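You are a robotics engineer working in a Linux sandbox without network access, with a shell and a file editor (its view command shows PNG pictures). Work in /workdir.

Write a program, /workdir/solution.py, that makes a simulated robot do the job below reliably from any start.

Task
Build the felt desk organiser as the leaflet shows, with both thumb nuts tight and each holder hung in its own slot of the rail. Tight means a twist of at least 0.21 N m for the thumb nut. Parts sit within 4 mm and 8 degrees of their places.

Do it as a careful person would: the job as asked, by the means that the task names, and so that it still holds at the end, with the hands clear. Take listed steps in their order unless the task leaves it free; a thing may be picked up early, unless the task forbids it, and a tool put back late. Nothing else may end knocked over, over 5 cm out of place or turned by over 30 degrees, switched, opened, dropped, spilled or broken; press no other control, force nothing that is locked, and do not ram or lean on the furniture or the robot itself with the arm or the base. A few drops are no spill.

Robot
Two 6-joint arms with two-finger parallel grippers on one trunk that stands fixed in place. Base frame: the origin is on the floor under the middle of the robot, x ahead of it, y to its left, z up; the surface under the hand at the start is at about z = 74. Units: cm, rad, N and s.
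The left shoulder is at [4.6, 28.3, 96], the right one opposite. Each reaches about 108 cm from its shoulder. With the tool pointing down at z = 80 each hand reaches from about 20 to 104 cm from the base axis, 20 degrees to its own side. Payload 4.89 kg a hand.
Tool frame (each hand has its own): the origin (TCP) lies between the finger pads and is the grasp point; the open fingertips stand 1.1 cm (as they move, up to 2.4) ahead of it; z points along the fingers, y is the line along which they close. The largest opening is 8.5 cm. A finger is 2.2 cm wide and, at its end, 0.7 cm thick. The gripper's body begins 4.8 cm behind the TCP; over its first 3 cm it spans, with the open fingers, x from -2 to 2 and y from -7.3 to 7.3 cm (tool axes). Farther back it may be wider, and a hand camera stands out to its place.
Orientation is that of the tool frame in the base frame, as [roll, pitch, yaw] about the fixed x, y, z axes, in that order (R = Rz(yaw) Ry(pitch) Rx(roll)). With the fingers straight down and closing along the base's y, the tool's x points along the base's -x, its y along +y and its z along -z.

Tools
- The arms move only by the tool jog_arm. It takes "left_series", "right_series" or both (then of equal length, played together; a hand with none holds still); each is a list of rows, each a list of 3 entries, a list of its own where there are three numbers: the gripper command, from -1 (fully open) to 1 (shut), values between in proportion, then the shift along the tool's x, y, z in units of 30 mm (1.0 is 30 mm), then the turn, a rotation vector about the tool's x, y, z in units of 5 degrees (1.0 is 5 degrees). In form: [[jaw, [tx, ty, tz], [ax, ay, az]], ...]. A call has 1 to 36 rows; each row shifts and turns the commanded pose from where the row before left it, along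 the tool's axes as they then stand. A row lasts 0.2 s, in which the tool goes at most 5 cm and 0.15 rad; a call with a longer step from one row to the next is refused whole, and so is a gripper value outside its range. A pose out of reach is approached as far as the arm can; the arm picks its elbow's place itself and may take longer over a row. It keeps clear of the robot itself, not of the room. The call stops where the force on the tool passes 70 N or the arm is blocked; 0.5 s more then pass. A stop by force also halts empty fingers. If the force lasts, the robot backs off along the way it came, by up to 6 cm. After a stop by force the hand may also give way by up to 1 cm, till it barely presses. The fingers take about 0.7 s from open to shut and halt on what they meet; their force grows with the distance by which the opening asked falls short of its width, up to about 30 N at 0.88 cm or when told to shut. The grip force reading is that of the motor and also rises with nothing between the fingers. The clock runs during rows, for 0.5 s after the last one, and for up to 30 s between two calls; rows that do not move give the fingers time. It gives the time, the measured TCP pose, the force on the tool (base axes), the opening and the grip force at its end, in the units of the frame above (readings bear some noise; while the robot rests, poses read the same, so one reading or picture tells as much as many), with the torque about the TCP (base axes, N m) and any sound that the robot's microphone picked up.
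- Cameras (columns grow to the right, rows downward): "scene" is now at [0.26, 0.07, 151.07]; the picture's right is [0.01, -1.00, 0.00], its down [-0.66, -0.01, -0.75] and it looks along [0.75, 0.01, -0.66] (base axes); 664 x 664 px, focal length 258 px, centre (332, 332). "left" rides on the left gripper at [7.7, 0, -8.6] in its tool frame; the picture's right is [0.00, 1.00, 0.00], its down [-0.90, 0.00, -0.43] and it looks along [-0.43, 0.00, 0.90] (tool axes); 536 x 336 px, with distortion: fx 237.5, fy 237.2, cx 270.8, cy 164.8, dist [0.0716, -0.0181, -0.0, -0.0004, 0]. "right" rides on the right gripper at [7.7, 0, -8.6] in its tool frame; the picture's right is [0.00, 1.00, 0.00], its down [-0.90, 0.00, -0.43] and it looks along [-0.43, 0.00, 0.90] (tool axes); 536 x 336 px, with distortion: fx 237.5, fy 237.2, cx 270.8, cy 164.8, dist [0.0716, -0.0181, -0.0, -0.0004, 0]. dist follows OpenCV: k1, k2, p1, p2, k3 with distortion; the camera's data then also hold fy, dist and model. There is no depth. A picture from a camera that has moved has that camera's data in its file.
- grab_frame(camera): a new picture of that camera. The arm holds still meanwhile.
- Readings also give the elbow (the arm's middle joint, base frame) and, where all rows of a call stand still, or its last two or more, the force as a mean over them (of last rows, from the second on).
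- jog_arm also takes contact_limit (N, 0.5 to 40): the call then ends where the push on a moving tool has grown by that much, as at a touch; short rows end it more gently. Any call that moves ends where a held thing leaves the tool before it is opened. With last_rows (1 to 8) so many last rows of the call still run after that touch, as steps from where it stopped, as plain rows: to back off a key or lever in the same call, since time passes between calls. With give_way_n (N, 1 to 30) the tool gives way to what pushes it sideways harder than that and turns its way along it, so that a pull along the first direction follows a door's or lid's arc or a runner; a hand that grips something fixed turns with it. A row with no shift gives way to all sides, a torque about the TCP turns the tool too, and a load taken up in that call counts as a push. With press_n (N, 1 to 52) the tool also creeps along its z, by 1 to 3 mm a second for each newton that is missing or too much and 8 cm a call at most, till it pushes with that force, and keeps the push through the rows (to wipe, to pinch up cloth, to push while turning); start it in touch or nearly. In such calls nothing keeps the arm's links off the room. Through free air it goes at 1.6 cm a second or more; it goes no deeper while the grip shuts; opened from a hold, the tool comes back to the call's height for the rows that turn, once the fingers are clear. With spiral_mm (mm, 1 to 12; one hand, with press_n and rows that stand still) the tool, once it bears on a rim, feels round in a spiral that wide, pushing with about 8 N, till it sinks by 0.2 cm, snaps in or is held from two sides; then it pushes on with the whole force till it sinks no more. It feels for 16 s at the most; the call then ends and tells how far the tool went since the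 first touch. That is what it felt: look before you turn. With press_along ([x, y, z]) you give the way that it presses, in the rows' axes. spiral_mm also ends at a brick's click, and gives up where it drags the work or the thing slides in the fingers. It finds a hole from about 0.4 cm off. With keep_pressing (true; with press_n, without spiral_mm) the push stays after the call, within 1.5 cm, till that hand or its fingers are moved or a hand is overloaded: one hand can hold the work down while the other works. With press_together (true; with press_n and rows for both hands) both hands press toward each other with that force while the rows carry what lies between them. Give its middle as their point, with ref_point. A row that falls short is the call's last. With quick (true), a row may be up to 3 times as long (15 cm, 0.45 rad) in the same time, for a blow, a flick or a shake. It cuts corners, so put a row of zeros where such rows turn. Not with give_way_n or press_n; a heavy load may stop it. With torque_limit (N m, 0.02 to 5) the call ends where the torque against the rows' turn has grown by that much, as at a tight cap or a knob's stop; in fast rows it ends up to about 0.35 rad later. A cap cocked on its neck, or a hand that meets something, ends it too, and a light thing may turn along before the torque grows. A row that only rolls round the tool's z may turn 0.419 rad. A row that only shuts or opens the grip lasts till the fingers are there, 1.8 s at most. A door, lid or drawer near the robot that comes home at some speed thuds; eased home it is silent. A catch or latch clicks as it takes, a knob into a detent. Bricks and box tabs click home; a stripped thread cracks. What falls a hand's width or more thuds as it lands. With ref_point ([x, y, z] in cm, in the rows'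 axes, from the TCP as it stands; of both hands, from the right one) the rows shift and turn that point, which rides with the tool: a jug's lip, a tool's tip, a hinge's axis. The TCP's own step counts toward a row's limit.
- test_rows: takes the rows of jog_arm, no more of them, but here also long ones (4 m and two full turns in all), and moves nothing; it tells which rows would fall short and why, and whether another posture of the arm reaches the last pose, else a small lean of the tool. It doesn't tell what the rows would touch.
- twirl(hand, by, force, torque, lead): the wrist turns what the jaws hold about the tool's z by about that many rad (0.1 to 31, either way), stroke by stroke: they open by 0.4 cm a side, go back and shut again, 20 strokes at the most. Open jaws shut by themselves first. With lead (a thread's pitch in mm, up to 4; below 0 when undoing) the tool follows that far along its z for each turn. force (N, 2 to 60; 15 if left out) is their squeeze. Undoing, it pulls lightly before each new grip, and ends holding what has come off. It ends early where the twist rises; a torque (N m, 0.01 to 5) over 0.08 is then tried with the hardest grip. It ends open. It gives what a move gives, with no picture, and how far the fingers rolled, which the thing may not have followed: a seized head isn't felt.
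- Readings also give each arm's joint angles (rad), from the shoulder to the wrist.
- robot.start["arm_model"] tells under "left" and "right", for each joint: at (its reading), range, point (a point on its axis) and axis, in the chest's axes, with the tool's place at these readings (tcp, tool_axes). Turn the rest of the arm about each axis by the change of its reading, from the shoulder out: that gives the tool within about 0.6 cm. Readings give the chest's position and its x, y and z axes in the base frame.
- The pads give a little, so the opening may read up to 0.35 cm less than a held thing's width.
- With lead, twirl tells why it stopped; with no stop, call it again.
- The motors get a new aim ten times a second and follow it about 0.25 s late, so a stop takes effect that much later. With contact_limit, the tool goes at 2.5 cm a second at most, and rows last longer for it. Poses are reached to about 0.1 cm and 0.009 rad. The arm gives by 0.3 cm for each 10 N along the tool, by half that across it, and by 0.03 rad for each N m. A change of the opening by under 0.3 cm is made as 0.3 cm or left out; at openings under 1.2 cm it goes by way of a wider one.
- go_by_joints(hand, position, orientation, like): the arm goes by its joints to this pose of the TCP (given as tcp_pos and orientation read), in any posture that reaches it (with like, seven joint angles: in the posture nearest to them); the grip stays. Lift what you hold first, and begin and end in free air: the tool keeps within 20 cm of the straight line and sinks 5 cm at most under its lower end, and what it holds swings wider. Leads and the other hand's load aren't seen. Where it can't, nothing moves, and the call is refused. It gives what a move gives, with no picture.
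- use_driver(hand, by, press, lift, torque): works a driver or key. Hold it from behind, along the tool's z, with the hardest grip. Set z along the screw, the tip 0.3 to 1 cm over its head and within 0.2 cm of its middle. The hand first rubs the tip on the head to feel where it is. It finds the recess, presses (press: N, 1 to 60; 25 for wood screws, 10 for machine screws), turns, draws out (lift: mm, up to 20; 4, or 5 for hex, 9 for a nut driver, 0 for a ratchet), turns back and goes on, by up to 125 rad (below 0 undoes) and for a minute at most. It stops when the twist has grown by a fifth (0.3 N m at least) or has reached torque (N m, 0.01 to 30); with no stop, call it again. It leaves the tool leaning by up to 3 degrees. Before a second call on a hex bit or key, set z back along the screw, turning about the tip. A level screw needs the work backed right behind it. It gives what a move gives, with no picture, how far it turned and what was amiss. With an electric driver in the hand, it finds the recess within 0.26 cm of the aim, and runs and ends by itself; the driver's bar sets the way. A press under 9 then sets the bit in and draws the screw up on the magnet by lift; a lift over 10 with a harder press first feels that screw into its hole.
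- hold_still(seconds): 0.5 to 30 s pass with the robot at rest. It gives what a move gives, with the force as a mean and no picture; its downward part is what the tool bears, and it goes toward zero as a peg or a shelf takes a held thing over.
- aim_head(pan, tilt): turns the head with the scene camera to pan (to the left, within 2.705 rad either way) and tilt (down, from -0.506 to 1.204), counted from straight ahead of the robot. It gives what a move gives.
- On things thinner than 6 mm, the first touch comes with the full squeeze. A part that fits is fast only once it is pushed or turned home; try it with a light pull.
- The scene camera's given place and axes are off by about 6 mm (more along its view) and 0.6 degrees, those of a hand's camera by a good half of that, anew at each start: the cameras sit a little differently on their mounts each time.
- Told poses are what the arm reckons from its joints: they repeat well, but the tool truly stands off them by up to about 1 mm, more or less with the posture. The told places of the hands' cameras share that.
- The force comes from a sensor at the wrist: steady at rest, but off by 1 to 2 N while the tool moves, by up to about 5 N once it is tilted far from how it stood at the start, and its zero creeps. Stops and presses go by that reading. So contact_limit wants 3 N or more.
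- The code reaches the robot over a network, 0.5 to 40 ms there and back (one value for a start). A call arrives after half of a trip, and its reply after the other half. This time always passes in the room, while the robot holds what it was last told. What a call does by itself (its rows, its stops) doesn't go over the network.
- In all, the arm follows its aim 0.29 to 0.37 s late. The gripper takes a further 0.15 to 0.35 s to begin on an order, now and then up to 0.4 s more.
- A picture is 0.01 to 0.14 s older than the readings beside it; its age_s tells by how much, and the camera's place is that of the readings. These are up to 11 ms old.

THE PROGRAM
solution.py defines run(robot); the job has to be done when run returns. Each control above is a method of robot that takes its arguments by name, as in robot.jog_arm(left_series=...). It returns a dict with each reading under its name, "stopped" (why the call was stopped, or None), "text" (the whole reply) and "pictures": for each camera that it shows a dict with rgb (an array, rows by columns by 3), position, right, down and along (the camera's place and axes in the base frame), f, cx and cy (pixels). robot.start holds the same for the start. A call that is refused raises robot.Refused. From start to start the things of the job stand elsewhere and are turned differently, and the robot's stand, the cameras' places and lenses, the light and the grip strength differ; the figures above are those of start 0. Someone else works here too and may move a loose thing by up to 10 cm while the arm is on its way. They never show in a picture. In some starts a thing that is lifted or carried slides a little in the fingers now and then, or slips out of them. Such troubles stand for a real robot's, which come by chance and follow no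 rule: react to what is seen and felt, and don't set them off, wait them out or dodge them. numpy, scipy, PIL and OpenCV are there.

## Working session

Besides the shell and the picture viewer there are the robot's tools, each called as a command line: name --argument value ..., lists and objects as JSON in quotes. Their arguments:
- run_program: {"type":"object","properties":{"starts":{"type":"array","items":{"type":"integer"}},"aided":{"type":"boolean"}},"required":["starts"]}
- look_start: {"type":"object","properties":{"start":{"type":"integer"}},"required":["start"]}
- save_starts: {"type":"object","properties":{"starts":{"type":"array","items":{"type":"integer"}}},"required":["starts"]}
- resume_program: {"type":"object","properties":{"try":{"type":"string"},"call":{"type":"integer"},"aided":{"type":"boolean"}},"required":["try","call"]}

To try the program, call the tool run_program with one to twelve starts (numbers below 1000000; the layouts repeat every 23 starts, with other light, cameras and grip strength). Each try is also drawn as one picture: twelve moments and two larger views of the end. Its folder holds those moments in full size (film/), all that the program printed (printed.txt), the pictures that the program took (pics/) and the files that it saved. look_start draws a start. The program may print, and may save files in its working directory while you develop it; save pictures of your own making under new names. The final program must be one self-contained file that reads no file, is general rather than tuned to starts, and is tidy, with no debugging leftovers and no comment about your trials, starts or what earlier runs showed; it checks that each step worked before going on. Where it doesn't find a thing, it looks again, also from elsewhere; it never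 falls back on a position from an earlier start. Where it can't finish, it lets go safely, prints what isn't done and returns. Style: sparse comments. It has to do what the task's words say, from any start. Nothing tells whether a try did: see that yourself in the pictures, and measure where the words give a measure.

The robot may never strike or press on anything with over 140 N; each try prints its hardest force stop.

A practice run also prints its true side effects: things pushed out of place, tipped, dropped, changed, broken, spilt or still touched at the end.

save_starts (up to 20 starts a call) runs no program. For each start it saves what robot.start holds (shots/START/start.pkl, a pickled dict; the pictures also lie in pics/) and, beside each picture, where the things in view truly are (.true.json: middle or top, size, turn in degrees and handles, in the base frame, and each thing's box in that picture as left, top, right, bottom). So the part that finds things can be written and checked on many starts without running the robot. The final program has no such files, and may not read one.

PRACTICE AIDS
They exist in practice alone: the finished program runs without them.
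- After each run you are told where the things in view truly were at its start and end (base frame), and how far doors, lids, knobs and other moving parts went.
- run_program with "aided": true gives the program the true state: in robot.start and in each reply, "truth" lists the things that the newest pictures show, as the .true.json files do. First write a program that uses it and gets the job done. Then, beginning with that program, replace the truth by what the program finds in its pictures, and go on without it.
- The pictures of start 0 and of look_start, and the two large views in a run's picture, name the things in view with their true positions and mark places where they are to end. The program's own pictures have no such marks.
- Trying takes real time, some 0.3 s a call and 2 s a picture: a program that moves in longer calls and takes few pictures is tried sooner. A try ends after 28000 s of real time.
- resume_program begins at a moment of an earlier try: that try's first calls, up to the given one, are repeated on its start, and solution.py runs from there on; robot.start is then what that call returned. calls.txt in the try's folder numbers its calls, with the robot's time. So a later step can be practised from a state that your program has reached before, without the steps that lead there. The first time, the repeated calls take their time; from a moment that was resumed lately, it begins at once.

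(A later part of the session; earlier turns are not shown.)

```bash
cd /workdir; ls; wc -l dev/src/*; cat dev/build.sh dev/dbg.sh; cat dev/src/g_building*
```

```text
__pycache__
dev
pics
runs
shots
solution.py
start0
tools
view
   181 dev/src/a_geometry.py
   278 dev/src/b_parts.py
   529 dev/src/c_vision.py
   296 dev/src/d_motion.py
   255 dev/src/e_looking.py
   306 dev/src/f_handling.py
   467 dev/src/g_building.py
  2312 total
#!/bin/sh
cat /workdir/dev/src/[a-y]_*.py > /workdir/dev/sol.py
#!/bin/sh
# dbg.sh [state.pkl] : development build into solution.py
sh /workdir/dev/build.sh; cat /workdir/dev/sol.py /workdir/dev/z_debug.py > /workdir/solution.py
[ -n "$1" ] && sed -i "s|^RESUME = None|RESUME = '/workdir/runs/$1'|" /workdir/solution.py
python -m py_compile /workdir/solution.py


# Building. For each part in the leaflet's order: its place on the base, and the height at which it goes in.

SEATS = {"first post": (pose((-ROD, 0, PLATE)), ROD_TOP),
         "second post": (pose((ROD, 0, PLATE), about(Z, 180)), ROD_TOP),
         "wide panel": (pose((0, 0, RIB)), POST_TOP),
         "rail": (pose((0, 0, 8.7)), POST_TOP),
         "narrow panel": (pose((0, 0, 11.1)), POST_TOP),
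         "top bar": (pose((0, 0, POST_TOP)), ROD_TOP),
         "first nut": (pose((-ROD, 0, 17.2)), ROD_TOP),
         "second nut": (pose((ROD, 0, 17.2)), ROD_TOP)}
RAIL_TOP = 11.1
FEET = {name: RAIL_TOP + 0.28 - SHAPES[name].corners[:, 2].max() for name in SLOTS}
SEATS.update({name: (pose((x, -1.3, FEET[name])), FEET[name] + 1.6) for name, x in SLOTS.items()})
FRAME = Solids.join([SHAPES["base"].solids] + [SHAPES[name].solids.at(SEATS[name][0]) for name in list(SEATS)[:6]])
HANGING = nudged(pose(), np.array([0, -0.03, -0.15, 0.065, 0, 0]), np.array([0, -0.7, RAIL_TOP - 0.8]))
GROOVED = ("wide panel", "rail", "narrow panel")
TIGHT = 0.32


def coaxial(tools):
    return tools[:, 2, 2] < -0.98


def near(edges, spot, radius):
    return edges[norm(edges[:, :3] - spot, axis=1) < radius]


class Builder(Handler):
    def __init__(self, robot):
        super().__init__(robot)
        self.site, self.tight = None, set()

    def small_parts(self):
        return [part for part in self.parts.values() if part.shape.radius < 7 and not part.lost]

    def seat(self, part):
        return self.base.T @ SEATS[part.name][0]

    def rise(self, part):
        seat, entry = SEATS[part.name]
        return entry - seat[2, 3]

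    def offset(self, part, points=None):
        """How far points of the part, or else its middle, are from their seat in the base's axes; and its turn."""
        turned, seat = part.T @ part.shape.twins, self.seat(part)
        angles = apart(turned, seat)[1]
        points = part.shape.middle[None] if points is None else np.array(points, float)
        shifts = (carry(turned[angles.argmin()], points) - carry(seat, points)) @ self.base.T[:3, :3]
        return shifts.squeeze(), angles.min()

    def is_seated(self, part):
        """A holder's weight presses the rail a little into the felt, so it may hang that much lower."""
        shifts, angle = self.offset(part, part.shape.middle + np.outer((-10, 10), X) * (part.shape.radius > 12))
        shifts[:, 2] += np.clip(-shifts[:, 2], 0, 0.3) * (part.name in SLOTS)
        tilt = 12 if part.shape is NUT else 7.5
        return max(norm(shifts, axis=1).max() / 0.38, angle / tilt) < 1 + 0.1 * np.clip(self.misses - 2, 0, 5)

    def is_engaged(self, part):
        """Whether the part is already on its rod, in its grooves or in its slot."""
        if part.name in SLOTS:
            points = [(x, 0.6, RAIL_TOP - FEET[part.name]) for x in (-1, 1)]
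        else:
            points = [(-14, 0, 0), (14, 0, 0)] if part.shape.radius > 12 else [(0, 0, 0), (0, 0, 2)]
        shifts, angle = self.offset(part, points)
        return (norm(shifts[:, :2], axis=1).max() < 0.5 and shifts[:, 2].min() > -1.3
                and shifts[:, 2].max() < self.rise(part) - 0.2 and (angle < 15 or part.shape is POST))

    def hover(self, part):
        """Where the part waits before it goes in, from its seat."""
        return (0, -1.3, self.rise(part) + 0.6) if part.name in SLOTS else (0, 0, self.rise(part) + 1.3)

    def plan(self, part, site=None, keep_out=None):
        base, seat = self.base.T if site is None else site, SEATS[part.name][0]
        twins, first = part.shape.twins[::2 if part.shape is NUT else 1], self.hover(part)
        if self.is_engaged(part):
            twins, first = twins[[apart(base @ seat @ twins, part.T)[1].argmin()]], self.offset(part)[0]
        shifts = np.vstack([first, np.outer(np.linspace(first[2], 0, 2 + int(first[2] / 3)), Z)])
        ways = [base @ pose(shifts) @ seat @ twin for twin in twins]
        if part.shape is NUT:
            return Plan(self, part, ways, coaxial, keep_out, self.is_engaged(part))
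        return Plan(self, part, ways, None, keep_out)

    def choose_site(self, stuck=()):
        """Where the base is best slid to, so that the hands reach all over it."""
        base, small = self.base, [part for part in self.small_parts() if part not in stuck]
        x, y, yaw = np.mgrid[-28:5, -12:13:2, -24:25:4].reshape(3, -1)
        sites = nudged(base.T, np.c_[x, y, np.zeros((len(x), 3)), np.radians(yaw)], base.centre())
        cost = 0.1 * np.hypot(x, y) + 0.04 * abs(yaw) + 2 * (abs(x) + abs(y) + abs(yaw) > 0)
        fixed, plate = self.others(base, *small), base.shape.solids[:1]
        for t in np.linspace(0, 1, 9)[1:]:
            cost[plate.at(between(base.T, sites, t)).gap(fixed) < min(plate.at(base.T).gap(fixed) - 0.05, 1.2)] = NEVER
        fetcher = min(self.arms, key=lambda arm: norm(arm.shoulder - self.parts["wide panel"].centre()))
        probes = [(self.arms, pose([(x, 0, 21)], DOWN), 2, 900) for x in (-ROD, ROD)]
        probes += [(self.arms, pose([(x, -3.5, 18)], about(X, 15) @ DOWN), 2, 100) for x in SLOTS.values()]
        probes += [([fetcher], pose([(-3, 0, 25), (3, 0, 25)], DOWN), 6, 25)]
        for arms, tools, weight, fine in probes:
            stretch = np.min([arm.posture(sites @ tool)[0] for arm in arms for tool in tools], 0)
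            cost += weight * ramp(stretch, REACH - 4, REACH - 1) + fine * ramp(stretch, REACH - 1.2, REACH + 9)
        border = self.room(carry(sites, base.shape.corners)).min(1)
        cost += 30 * ramp(border, 3, 0) + 5 * ramp(border, 12, 3) ** 2
        sites, cost = sites[np.argsort(cost)[:900]], np.sort(cost)[:900]
        swept = plate.at(between(base.T, sites[:, None], np.linspace(0, 1, 7)))
        cost += 6 * ramp(FRAME.at(sites).gap(fixed, 6.0), 6, 0) ** 2
        in_way = np.array([(swept.gap(p.solids()).min(1) < 1.0) & (apart(sites, base.T)[0] > 0.1) for p in small])
        cost += 3.5 * in_way.sum(0) + sum(ramp(FRAME.at(sites).gap(p.solids(), 4.0), 4, 1) * ~flags
                                          for p, flags in zip(small, in_way))
        return sites[cost.argmin()]

    def prepare(self):
        """Clears the way for the base and slides it within reach; tells whether it is there."""
        if self.site is None:
            self.site = self.choose_site()
        base, site, stuck = self.base, self.site, []
        swept = base.shape.solids[:1].at(straight(base.T, site, 3)).flat()
        far = apart(base.T, site)[0] > 0.9 or apart(base.T, site)[1] > 4
        later, keep_out = solids_of(self.fixtures) + FRAME.at(site), swept + FRAME.at(site)
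        for part in sorted(self.small_parts(), key=lambda p: not self.holder(p)):
            now, then = (fetching(self.arms, part, around).min() for around in (self.others(part), later))
            in_way = far and part.solids().gap(swept) < 0.9
            if self.holder(part) or in_way or then > now + 6:
                plan = self.plan(part, site, keep_out)
                if plan.cost == NEVER:
                    plan = Plan(self, part, [], keep_out=keep_out)
                if plan.cost < NEVER or self.holder(part):
                    self.advance(plan)
                    return False
                stuck += [part] * int(in_way)
        if stuck:
            self.site = self.choose_site(stuck)
            raise Trouble(f"the {stuck[0].name} cannot be taken out of the way of the base")
        if far:
            self.drag(site)
        return not far

    def drag(self, site):
        """Slides the base over the table by its two rods."""
        base, holds = self.base, {}
        path = straight(base.T, site, 0.5)
        heading, pitch, roll, height = np.array(list(product(range(-60, 61, 15), (25, 35, 45, 55), (0, 180),
                                                             (6, 8, 10, 12, 14)))).T
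        R = about(Z, heading) @ about(Y, -pitch) @ DOWN @ about(Z, roll)
        for arm in self.arms:
            rod = ROD * arm.side * np.sign(base.T[1, 0]) * X
            tools = pose(place(path, rod)[:, None] + height[:, None] * Z - R[:, :, 2], R)
            ends = tools[[0, -1]] @ pose(-BACK * Z)
            checked = np.concatenate([tools[::4], tools[-1:], ends])
            gap = (arm.links(checked) + hand_solids(4.0).at(checked)).gap(self.others(base) + TOP).min(0)
            gap = np.minimum(gap, hand_solids(4.0).at(tools[0]).gap(base.solids()))
            cost = strain(arm, checked).max(0) + 0.15 * height + 4 * ramp(gap, 1.5, 0.3) + 0.01 * abs(heading)
            cost[(gap < 0.3) | (heading * arm.side > 15)] = NEVER
            if cost.min() == NEVER:
                raise NoWay("no way to take the base by its rods")
            holds[arm] = rod, height[cost.argmin()], R[cost.argmin()]

        def tool(arm, T):
            rod, height, R = holds[arm]
            return pose(place(T, rod) + height * Z - R[:, 2], R)

        for arm in self.arms:
            self.jaws(arm, 4.0)
            self.travel(arm, tool(arm, base.T) @ pose(-BACK * Z))
        self.check_base()
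        for arm in self.arms:
            if self.glide(arm, tool(arm, base.T), 0.6, contact_limit=6):
                raise Trouble("a hand met something on its way to a rod")
        for arm in self.arms:
            self.jaws(arm, 0)
        stopped = "a rod was missed"
        if all(0.3 < arm.width < 0.9 for arm in self.arms):
            path = straight(base.T, site, 0.5)
            stopped = self.jog({arm: tool(arm, path) for arm in self.arms}, contact_limit=25)
            base.move(path[sum(apart(tool(arm, path), arm.T)[0] for arm in self.arms).argmin()])
        for arm in self.arms:
            self.jaws(arm, 4.0)
            self.back_off(arm)
        self.check_base()
        if stopped:
            raise Trouble(f"sliding the base: {stopped}")

    def check_base(self):
        self.base.shots = [self.shoot(arm) for arm in self.arms]
        if not self.refit(self.base, self.base.shots, doubt=SETTLED):
            raise Lost(self.base, "is not where it was")

    def watch(self, arm, part, count, keep_out=NOTHING):
        """Shots of where the part meets the frame, by the free hand from around it and by the part's own hand."""
        observer, edges, spot = self.other(arm), part.edges(), part.centre()
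        if part.shape.radius > 12:
            ends = carry(part.T, part.shape.middle + np.outer((-14, 14), X))
            if self.is_engaged(part):
                edge_sets = [edges, self.base.edges()] + [near(edges, end, 8) for end in ends]
                return self.look_around(observer, edge_sets, count, (24, 32), keep_out, 5.0) + [self.shoot(arm)]
            spot = min(ends, key=lambda end: norm(end - observer.shoulder))
        entry = self.base.T[2, 3] + (RAIL_TOP if part.name in SLOTS else SEATS[part.name][1])
        spot[2] = np.clip(entry, edges[:, 2].min(), edges[:, 2].max())
        edge_sets = [near(edges, spot, 6), near(self.base.edges(), spot, 8)]
        return self.look_around(observer, edge_sets, count, (19, 26, 34), keep_out) + [self.shoot(arm)]

    def glance(self):
        return [self.shoot(arm) for arm in self.arms if not arm.is_home()]

    def lower(self, arm, goal, pace, limit):
        """Lowers the held part, yielding to chamfers that push it aside; tells whether it got there."""
        blocks = 0
        for _ in range(6):
            height = arm.T[2, 3]
            if not self.glide(arm, goal, pace, contact_limit=limit + blocks):
                return True
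            push = (self.feel(arm) - arm.free_load)[:3]
            blocks += int(norm(push[:2]) < max(0.5 * push[2], 1.2) and arm.T[2, 3] > height - 0.15)
            if blocks > 1:
                break
            aside = 0.07 * ramp(norm(push[:2]), 0.8, 3) * unit(push * (1, 1, 0))
            goal = pose(aside) @ goal
            self.glide(arm, pose(aside + 0.04 * Z) @ arm.T)
        return False

    def is_caught(self, arm, way=Z):
        """Whether the held part withstands a light pull."""
        start = arm.T
        caught = self.glide(arm, pose(0.6 * way) @ start, 0.12, contact_limit=4)
        self.glide(arm, start, 0.3, contact_limit=4)
        return bool(caught)

    def enter(self, arm, part, tool):
        """Gets the held part started on its rod or in its slot; into the grooves it goes one end first."""
        rise = self.rise(part)
        scatter = RNG.normal(size=3) * (0.05, 0.05, 0) * min(self.misses, 2)
        start = pose(scatter + (0, -0.06 * (part.name in SLOTS), rise + 0.4))
        if part.name in GROOVED:
            start = nudged(start, np.array([-0.35, 0, 0, 0, 0.04, 0]), np.array([14.4, 0, POST_TOP + 0.4]))
        arm.free_load = self.feel(arm)
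        self.settle(arm, tool(start), 0.07, place(inv(tool(pose())) @ self.seat(part), (0, 0, 0)))
        if part.shape is NUT:
            for limit in (4, 7):
                self.glide(arm, tool(pose(-1.3 * Z) @ start), 0.12, contact_limit=limit)
                if self.is_caught(arm):
                    return True
            return self.misses > 1 and self.is_engaged(part)
        if not self.lower(arm, tool(pose(-1.1 * Z) @ start), 0.12, 3.5 if part.name in SLOTS else 4):
            return False
        if part.name in GROOVED:
            self.glide(arm, tool(pose((0.45, 0, -1.1)) @ start), 0.12, contact_limit=5)
            if not self.lower(arm, tool(pose((0.1, 0, rise - 0.7))), 0.06, 5):
                return False
        return part.shape.radius < 12 or abs((self.feel(arm) - arm.free_load)[3:] @ self.base.T[:3, 1]) < 0.24

    def joggle(self, arm):
        """Eases the held part off the step that a rod has below its thread."""
        self.glide(arm, pose(0.08 * Z) @ arm.T)
        for _ in range(4):
            push = (self.feel(arm) - arm.free_load) * (1, 1, 0, 0, 0, 1)
            if norm(push[:3]) < 1.5 and abs(push[5]) < 0.12:
                break
            self.glide(arm, nudged(arm.T, push * (0.03, 0.03, 0, 0, 0, 0.025), arm.T[:3, 3]))
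        t = np.linspace(0, 2 * np.pi, 37)
        shifts = np.c_[0.13 * np.sin(2 * t), 0.2 * np.sin(5 * t), -0.06 * t] @ self.base.T[:3, :3].T
        self.jog({arm: pose(shifts) @ arm.T}, contact_limit=15)

    def seat_down(self, arm, part, tool):
        """Lowers the entered part till just over its seat. The felt is soft and a push would wedge the rail."""
        x, y, z = self.offset(part)[0]
        if z > 1.5:
            self.lower(arm, tool(pose((0 if part.name in GROOVED else x / 2, y / 2, 0.6))), 0.5, 9)
        height = tool(pose(0.1 * Z))[2, 3]
        for attempt in range(4):
            self.glide(arm, pose((height - arm.T[2, 3]) * Z) @ arm.T, 0.15, contact_limit=4 + min(self.misses, 4))
            if part.name in GROOVED or part.name in SLOTS or arm.T[2, 3] < height + 0.2 or attempt == 3:
                break
            self.joggle(arm)

    def untwist_rail(self, arm):
        """The holders' weight wedges the rail in its grooves. A light push back frees it to rise with the felt."""
        self.glide(arm, pose(0.5 * self.base.T[:3, 1]) @ arm.T, 0.1, contact_limit=4)

    def is_in(self, arm, part):
        """Whether the part is seen on its rod, in its grooves or in its slot. A hidden holder is tried with a pull."""
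        retreat, shots, hold = arm.solids(arm.T @ pose(-BACK * Z), False), [], arm.hold
        for count in (1 + (part.name in SLOTS), 2):
            if arm.part:
                arm.hold, part.T = hold, arm.T @ hold
            shots += self.watch(arm, part, count, retreat)
            if self.refit(part, shots, True) and self.is_engaged(part):
                return True
        return (part.name in SLOTS and self.is_engaged(part) and self.is_hidden(part, shots)
                and self.is_caught(arm, -self.base.T[:3, 1]))

    def insert(self, arm, part, seat):
        """Brings the held part to its seat, given in the base's frame, and lets go of it once it is seen there."""
        hover, observer = pose(self.hover(part)), self.other(arm)

        def tool(shift):
            return self.base.T @ shift @ seat @ inv(arm.hold)

        def give_up(why):
            self.misses += 1
            self.draw_out(arm, pose((tool(hover)[2, 3] - arm.T[2, 3]) * Z) @ arm.T)
            raise Trouble(f"the {part.name} {why}")

        if not self.is_engaged(part):
            if abs(self.offset(part)[0][:2]).max() > 2:
                self.lift(arm)
            for _ in range(3):
                self.travel(arm, tool(hover))
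                if not self.refit(part, self.watch(arm, part, 2), True):
                    self.misses += 1
                    if self.misses % 3 == 0:
                        self.put_aside(arm)
                    raise Trouble(f"the {part.name} cannot be made out in the hand")
                if norm(carry(tool(hover) @ arm.hold - part.T, part.shape.corners), axis=1).max() < 0.8:
                    break
            if observer.solids().gap(arm.solids(straight(arm.T, tool(pose()), 3)).flat()) < 2:
                self.withdraw(observer)
            self.glide(arm, tool(hover), 0.6)
            if not self.enter(arm, part, tool):
                give_up("did not go in")
        if part.shape is NUT:
            self.tighten(arm, part)
        else:
            self.seat_down(arm, part, tool)
        if not self.is_in(arm, part) and arm.part:
            give_up("did not go down")
        if arm.part and abs(self.offset(part)[0][2] - 0.1) > 0.25:
            self.seat_down(arm, part, tool)
        if part.name in SLOTS:
            self.untwist_rail(arm)
        self.let_go(arm)
        if part.name in SLOTS:
            part.T = self.base.T @ HANGING @ seat
        if not self.refit(part, self.glance(), True, np.r_[0.2, 0.2, 0.3, [0.2 / part.shape.radius] * 3]):
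            raise Lost(part, "is not to be seen in its place")
        if not self.is_seated(part):
            self.misses += 1
            raise Trouble(f"the {part.name} is not yet in its place")

    def tighten(self, arm, part):
        """Twirls the started nut till it stops twice. A hand that is not deep and square on it is first set so."""
        arm.release()
        height = np.clip(self.offset(part)[0][2], 0, self.rise(part)) + 0.3 + tip_ahead(arm.span)
        shift = place(self.seat(part), height * Z) - arm.T[:3, 3]
        square = nudged(arm.T, np.r_[shift, np.cross(arm.T[:3, 2], -Z)], arm.T[:3, 3])
        if norm(shift[:2]) > 0.2 or shift[2] < -0.35 or apart(arm.T, square)[1] > 3:
            self.jaws(arm, arm.span + SPARE)
            self.glide(arm, square, 0.3, contact_limit=8)
        stops = ""
        for _ in range(7):
            reply = self.read(self.robot.twirl(hand=arm.name, by=31, force=25, torque=TIGHT, lead=1.0), True)
            stops += reply["stopped"] or ""
            if stops.count("torque") > 1:
                self.tight.add(part)
            if part in self.tight or "nothing" in stops:
                break
        arm.asked, part.T = arm.width, self.seat(part)

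    def mount(self, part):
        """Does the next step for a part; tells whether it is in place."""
        if not self.holder(part) and self.is_seated(part) and (part.shape is not NUT or part in self.tight):
            self.base.mounted.append(part)
            hung = sum(other.name in SLOTS for other in self.base.mounted)
            for other in self.base.mounted:
                if other.name not in SLOTS:
                    other.T = pose(-0.05 * hung * (other.name in GROOVED[1:]) * Z) @ self.seat(other)
            self.misses, self.left.shunned, self.right.shunned = 0, [], []
            return True
        plan = self.plan(part)
        arm = self.advance(plan)
        if arm:
            self.insert(arm, part, inv(self.base.T) @ plan.ways[plan.step[3]][-1])
        return False

    def assign(self, first, second):
        """Gives two like parts the seats that are the easier to get them to."""
        if first.lost or second.lost or second in self.base.mounted:
            return
        costs = []
        for _ in range(2):
            costs.append(sum(min(self.plan(part).cost, 50) for part in (first, second)))
            first.T, second.T, first.shots, second.shots = second.T, first.T, second.shots, first.shots
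        if costs[1] < costs[0]:
            first.T, second.T, first.shots, second.shots = second.T, first.T, second.shots, first.shots

    def locate(self, part, shots=()):
        """The frame, and a part that was last seen in it, are first looked for in their places."""
        if part.mounted:
            part.lost = not self.follow(part, 2 * np.diag(PUSHED), self.close_ups(part.edges(), 3, (28, 36)))
        elif self.site is not None and part is not self.base and self.is_engaged(part):
            part.lost, part.shots = False, []
            part.lost = self.confirm(part, True) < 0.45
        else:
            part.lost = True
        if part.lost:
            super().locate(part, shots)

    def persist(self, step, *needed):
        """Repeats a step until it tells that it is done, and picks up after whatever goes wrong."""
        troubles = 0
        for part in needed:
            part.searches = min(part.searches, 1)
        for _ in range(44):
            try:
                if self.sought():
                    self.locate(self.sought()[0])
                elif troubles > 9 or any(part.lost for part in (self.base, *needed)):
                    break
                elif step():
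                    return True
            except (Trouble, self.robot.Refused) as trouble:
                print(trouble)
                troubles += 1
        return False

    def let_be(self):
        """Sets down whatever is held and draws both hands back."""
        for attempt, arm in product(range(3), self.arms):
            with suppress(Trouble, self.robot.Refused):
                if arm.part and self.is_engaged(arm.part):
                    self.let_go(arm)
                elif arm.part and attempt < 2:
                    self.put_aside(arm)
                elif arm.part:
                    self.glide(arm, pose((TABLE - 0.5 - arm.part.lowest()) * Z) @ arm.T, 0.5, contact_limit=4)
                    self.let_go(arm)
                self.withdraw(arm)

    def mount_all(self):
        """Does the leaflet's open steps in their order; tells whether at least the frame stands."""
        for name in SEATS:
            part = self.parts[name]
            if part in self.base.mounted:
                continue
            if name.startswith("first"):
                self.assign(part, self.parts[name.replace("first", "second")])
            if not self.persist(partial(self.mount, part), part):
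                if name not in SLOTS and part.shape is not NUT:
                    return False
                self.let_be()
        return True

    def review(self):
        """Looks the holders over once more; one that is not seen in its slot is an open step again."""
        hung = [part for part in self.base.mounted if part.name in SLOTS]
        shots = self.close_ups(np.vstack([part.edges() for part in hung]), 3, (24, 31)) if hung else []
        for part in hung if shots else []:
            self.base.mounted.remove(part)
            part.lost = not (self.refit(part, shots, True) and self.is_engaged(part))
            self.base.mounted += [part] * (not part.lost)
        return True

    def build(self):
        self.survey()
        self.persist(self.prepare, self.parts["wide panel"])
        if self.mount_all():
            self.persist(self.review)
            self.mount_all()


def run(robot):
    builder = Builder(robot)
    try:
        builder.build()
    except (Trouble, robot.Refused) as trouble:
        print(trouble)
    builder.let_be()
    missing = [name for name in SEATS if builder.parts[name] not in builder.base.mounted]
    print("Not done: " + ", ".join(missing) if missing else "The organiser is built.")
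```

```bash
cd /workdir; cat dev/src/e_looking*
```

```text
# Looking

OVERVIEW = [(62, 5, 113, 10, 10), (80, 2, 113, 0, 12), (82, 28, 112, -15, 3), (86, 30, 112, -135, 4),
            (84, 36, 110, -85, 8), (62, 30, 113, -5, 8)]
UNSEEN = fixture_shape([(58, 135, -90, 70, TABLE, TABLE + 20)])
IN_FINGERS = np.array([0.4, 0.06, 0.4, 0.006, 0.04, 0.006])
SETTLED = np.array([0.3, 0.3, 0.001, 1e-4, 1e-4, 0.01])
PUSHED = np.array([0.6, 0.6, 0.001, 1e-4, 1e-4, 0.015])
PLAUSIBLE = 0.33


def insight(cameras, edge_sets, blockers):
    """How well each camera pose would tell where the edge sets are, relative to each other."""
    doubt = np.zeros((len(cameras), 3, 3))
    for edges in edge_sets:
        edges = edges[::1 + len(edges) // 150]
        for i, T in enumerate(cameras):
            rays = edges[:, :3] - T[:3, 3]
            x, y, z = (rays @ T[:3, :3]).T
            ok = (z > 5) & (abs(x) < z) & (y > -0.62 * z) & (y < np.where(abs(x) < 0.2 * z, 0.4, 0.1) * z)
            if ok.any():
                ok[ok] = ~blockers.hide(edges[ok, :3], T[:3, 3])
            across = np.cross(edges[ok, 3:6], unit(rays[ok]))
            distance = norm(rays[ok], axis=1).mean() if ok.any() else 99
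            doubt[i] += (EYE + 12 * inv(across.T @ across + 0.01 * EYE)) * distance ** 2
    way = unit(edge_sets[0][:, :3].mean(0) - cameras[:, :3, 3])
    return inv(doubt + 3e4 * way[:, :, None] * way[:, None])


class Lookout(Workbench):
    """Finds the things and keeps their poses up to date."""

    def shoot(self, arm):
        picture = self.robot.grab_frame(camera=arm.name)["pictures"][arm.name]
        return Shot(picture, arm.camera, hand_solids(arm.width)[:-1].at(arm.T) + self.other(arm).solids(loaded=False))

    def look_from(self, arm, T, insist=True):
        """A list with the shot from a tool pose, empty if the arm cannot get there."""
        if arm.asked < 8 and (arm.links(arm.T) + hand_solids(8.5).at(arm.T)).gap(self.obstacles(arm)) > 1:
            self.jaws(arm, 8.5)
        try:
            self.travel(arm, T, insist)
        except NoWay:
            return []
        return [self.shoot(arm)]

    def viewpoints(self, arm, target, distances, keep_out):
        """The free tool poses from which the arm's camera looks at a point."""
        heading, dip, distance, roll = np.array(list(product(range(0, 360, 15), (10, 22, 35, 50, 65, 82), distances,
                                                             (0, 180)))).T
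        R = about(Z, heading) @ about(Y, dip - 64.5) @ DOWN @ CAMERA[:3, :3] @ about(Z, roll)
        tools = pose(target - R[:, :, 2] * distance[:, None], R @ about(X, -9)) @ inv(CAMERA)
        stretch, roll, ok = arm.posture(tools)
        tools = tools[ok & (stretch < REACH - 1) & (abs(roll) < 2.7) & (tools[:, 2, 2] < -0.3)]
        return tools[(arm.links(tools) + hand_solids(8.5).at(tools)).gap(self.obstacles(arm) + keep_out) > 2.2]

    def look_around(self, arm, edge_sets, count, distances, keep_out=NOTHING, height_weight=0.6):
        """Shots by one arm from the places that together show the edge sets best."""
        tools = self.viewpoints(arm, edge_sets[0][:, :3].mean(0), distances, keep_out)
        gain = insight(tools @ CAMERA, edge_sets, solids_of(self.things()) + self.other(arm).solids(loaded=False))
        gain *= np.exp(RNG.normal(size=(len(gain), 1, 1)) * 0.3 * min(self.misses, 2))
        shots, known = [], 1e-5 * EYE
        for _ in range(count + 5):
            if len(shots) == count or not len(tools):
                break
            distance, angle = apart(tools, arm.T)
            to_come = 2e-4 * (count - len(shots) > 1) * EYE
            doubt = np.einsum("nii,i->n", inv(known + gain + to_come), (1, 1, height_weight))
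            best = np.argmin(doubt * (1 + distance / 250 + angle / 500))
            shot = self.look_from(arm, tools[best], False)
            shots, known = shots + shot, known + gain[best] * len(shot)
            distance, angle = apart(tools, tools[best])
            fresh = (distance > 7) | (angle > 90) & (not shot)
            tools, gain = tools[fresh], gain[fresh]
        return shots

    def close_ups(self, edges, count=2, distances=(19, 26)):
        """Shots of some edges by the free arm that is nearest to them, or else by the other."""
        shots = []
        for arm in sorted(self.free_arms(), key=lambda a: norm(a.shoulder - edges[:, :3].mean(0))):
            if len(shots) < count:
                self.make_room(arm)
                shots += self.look_around(arm, [edges], count - len(shots), distances, self.haze())
        return shots

    def overview(self):
        shots = []
        for arm in self.free_arms():
            self.make_room(arm)
            for x, y, z, heading, tilt in OVERVIEW:
                R = about(Z, heading * arm.side) @ about(Y, -tilt) @ DOWN
                shots += self.look_from(arm, arm.pulled_in(pose((x, arm.side * (y + 4) - 4, z) - R @ CAMERA[:3, 3], R)))
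        return shots

    def others(self, *but):
        return solids_of(self.things(*but))

    def calibrate(self, shots):
        found = [part for part in self.parts.values() if not part.lost]
        doubts = [doubt_of(part) + (0, 0, 0.5 * (7 < part.shape.radius < 16), 0, 0, 0) for part in found]
        adjust(found, doubts, shots, solids_of(self.fixtures), (5, 4, 3, 2, 2), True, True)

    def survey(self):
        """Finds every part, the fixtures and the bare places of the table."""
        self.fixtures = [Thing("unseen", UNSEEN, pose())]
        shots = self.overview()
        space = Space(shots)
        self.table = space.table
        self.fixtures = [Thing("leaflet", LEAFLET, T) for T in space.leaflets()]
        plain = [p for p in self.parts.values() if p is self.base or p.shape.colour in HUES]
        for group in (plain, [p for p in self.parts.values() if p not in plain]):
            for part in group:
                value, part.T = search(part.shape, space, self.things())
                part.lost = value < 0.2
            self.calibrate(shots)
            for part in group:
                if not part.lost:
                    part.T = polish(part.shape, [part.T], shots, self.others(part))[1]
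            self.calibrate(shots)
            space.project()
        for part in self.parts.values():
            part.shots = [] if part.lost else best_shots(part, shots)
            if part.lost or merit(part, part.shots, self.others(part)) < SURE and self.confirm(part) < 0.45:
                with suppress(Lost):
                    self.locate(part, shots)
        self.note_fixtures(space)

    def note_fixtures(self, space):
        """Adds the holders that the posts and panels stand in, and whatever else is not bare table."""
        first, second, panel = (self.parts[name] for name in ("first post", "second post", "narrow panel"))
        if all(not post.lost and post.lowest() > TABLE + 1 for post in (first, second)):
            a, b = first.T[:2, 3], second.T[:2, 3]
            T = pose((*(a + b) / 2, TABLE), rot(np.arctan2(*(b - a)[::-1]) * Z))
            self.fixtures.append(Thing("peg holder", PEG_HOLDER, T))
        if not panel.lost and panel.lowest() > TABLE + 0.3:
            T = pose((*panel.centre()[:2], TABLE), rot(np.arctan2(*panel.T[1::-1, 0]) * Z))
            self.fixtures.append(Thing("slotted holder", SLOTTED_HOLDER, T))
        known = np.zeros(self.table.shape, np.uint8)
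        for corners in solids_of(self.things()).corners():
            cv2.fillConvexPoly(known, cv2.convexHull(np.int32((corners[:, 1::-1] - CORNER[1::-1]) / CELL + 0.5)), 1)
        seen = space.seen.reshape(CELLS)[..., 0] > 2
        odd = (space.ground("wood") < 0.2) & seen & ~np.bool_(cv2.dilate(known, np.ones((11, 11))))
        odd = cv2.morphologyEx(odd * cv2.erode(self.table, np.ones((7, 7))), cv2.MORPH_OPEN, np.ones((3, 3)))
        for outline in cv2.findContours(odd, cv2.RETR_EXTERNAL, cv2.CHAIN_APPROX_SIMPLE)[0]:
            middle, (a, b), angle = cv2.minAreaRect(np.float32(outline[..., ::-1] * CELL + CORNER[:2]))
            if middle[0] < 104:
                shape = fixture_shape([(-a / 2 - 0.3, a / 2 + 0.3, -b / 2 - 0.3, b / 2 + 0.3, 0, 2.5)])
                self.fixtures.append(Thing("stranger", shape, pose((*middle, TABLE), about(Z, angle))))
        self.bare = cv2.distanceTransform(np.uint8(self.table * seen), cv2.DIST_L2, 5) * CELL

    def confirm(self, part, leaning=False):
        """Looks closely at where the part is thought to be, and gives the merit of its pose."""
        shots = self.close_ups(part.edges(), 2, (19, 26) if part.shape.radius < 10 else (24, 31))
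        if not shots:
            return 0.0
        part.shots = shots + part.shots
        part.move(polish(part.shape, [part.T], best_shots(part, part.shots, 4) + shots, self.others(part), leaning)[1])
        return merit(part, shots, self.others(part))

    def strays(self, part, shots):
        """The other loose parts whose colour the shots miss where they are believed to be."""
        loose = [t for t in self.things(part) if t.shape.colour in HUES and not self.holder(t)]
        found = [(t, colour_marks(t, shots, self.others(t))) for t in loose]
        return [t for t, marks in found if len(marks) > 25 and marks.mean() < 0.22]

    def tell_ends(self, post):
        """A post's ends differ only in the hole and in the groove's mouth, so they are looked at end on."""
        shots, blockers = [], self.others(post)
        for end in carry(post.T, np.outer((0, POST_TOP - PLATE), Z)):
            views = []
            for arm in self.free_arms():
                for tool in self.viewpoints(arm, end, (15, 19, 24), self.haze()):
                    eye = place(tool, CAMERA[:3, 3])
                    facing = unit(eye - end) @ unit(end - post.centre())
                    if facing > 0.5 and not blockers.hide(end[None], eye, 0.5)[0]:
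                        views.append((facing / norm(eye - end), arm, tool))
            for _, arm, tool in sorted(views, key=lambda view: -view[0])[:12:2]:
                self.make_room(arm)
                shot = self.look_from(arm, tool, False)
                shots += shot
                if shot:
                    break
        if shots:
            ways = [post.copy_at(T) for T in post.T @ POST.turned([EYE, about(X, 180)])]
            fits = [track(way, self.spread(way), shots, blockers) for way in ways]
            post.T, post.shots = max(fits, key=lambda fit: fit[0])[2], shots

    def locate(self, part, shots=()):
        """Looks for a part around its last place, then over the whole table. Its fall may have moved others."""
        shots, tried, best = list(shots), [], (0.0, part.T)
        for wide, enough in ((False, 0.45), (True, 0.42), (True, 0.37)):
            if wide:
                shots = shots[-14:] + self.overview()
            elif not shots:
                around = ring(*part.centre()[:2], TABLE + 2, 9, 40)
                shots = self.close_ups(np.vstack([around, line(around[0, :3], around[0, :3] + 3 * Z)]), 4, (32,))
            for stray in self.strays(part, shots):
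                stray.lost = True
            space = Space(shots, self.table)
            for leaning in (False, True):
                value, T = search(part.shape, space, self.things(part), leaning) if best[0] < SURE else (0, None)
                if value > PLAUSIBLE and is_new(part.shape, T, tried, 0.5, 8):
                    tried.append(T)
                    part.move(T)
                    part.lost, part.shots = False, best_shots(part, shots)
                    best = max(best, (self.confirm(part, leaning), part.T, part.shots), key=lambda found: found[0])
            part.lost = best[0] < enough
            if not part.lost:
                part.move(best[1])
                part.shots = best[2]
                if part.shape is POST:
                    self.tell_ends(part)
                return
        part.searches += 1
        raise Lost(part, "was not found")

    def spread(self, part):
        """The likely errors of a part's pose: it slides between the pads that hold it, or else keeps its place."""
        arm = self.holder(part)
        if not arm:
            return np.diag(np.minimum(doubt_of(part), (0.15, 0.15, 0.06, *[0.1 / max(part.shape.radius, 5)] * 3)))
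        R = arm.T[:3, :3]
        spread = block_diag(R, R)
        spread[:3, 3:] = np.cross(R.T, part.centre() - place(arm.T, 1.5 * Z)).T
        return spread * IN_FINGERS

    def follow(self, thing, spread, shots):
        """Moves the thing's pose to where the shots show it, near its last place; tells whether they do."""
        weight, seen, T = track(thing, spread, shots, self.others(thing))
        if seen < 0.45 and len(shots) > 1:
            farther = track(thing, 3 * spread, shots, self.others(thing))
            if farther[0] > weight + 3 and farther[1] > seen + 0.05:
                _, seen, T = farther
        if seen > PLAUSIBLE:
            thing.move(T)
        return seen > PLAUSIBLE

    def refit(self, part, shots, with_base=False, doubt=None):
        """Corrects the pose of a part that is about where it is believed to be; tells whether it was seen."""
        arm, base, before = self.holder(part), self.base, self.base.T
        if with_base and not self.follow(base, np.diag(PUSHED), shots):
            raise Lost(base, "is not where it was")
        if not arm:
            part.move(base.T @ inv(before) @ part.T)
        spread = self.spread(part) if doubt is None else np.diag(doubt)
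        if not self.follow(part, spread, shots):
            return False
        if with_base:
            adjust([part, base], [spread @ spread.T, SETTLED], shots, self.others(part, base), (3, 2, 1.5, 1.5),
                   shake=True, careful=True)
        if arm:
            arm.hold = inv(arm.T) @ part.T
        return True
```

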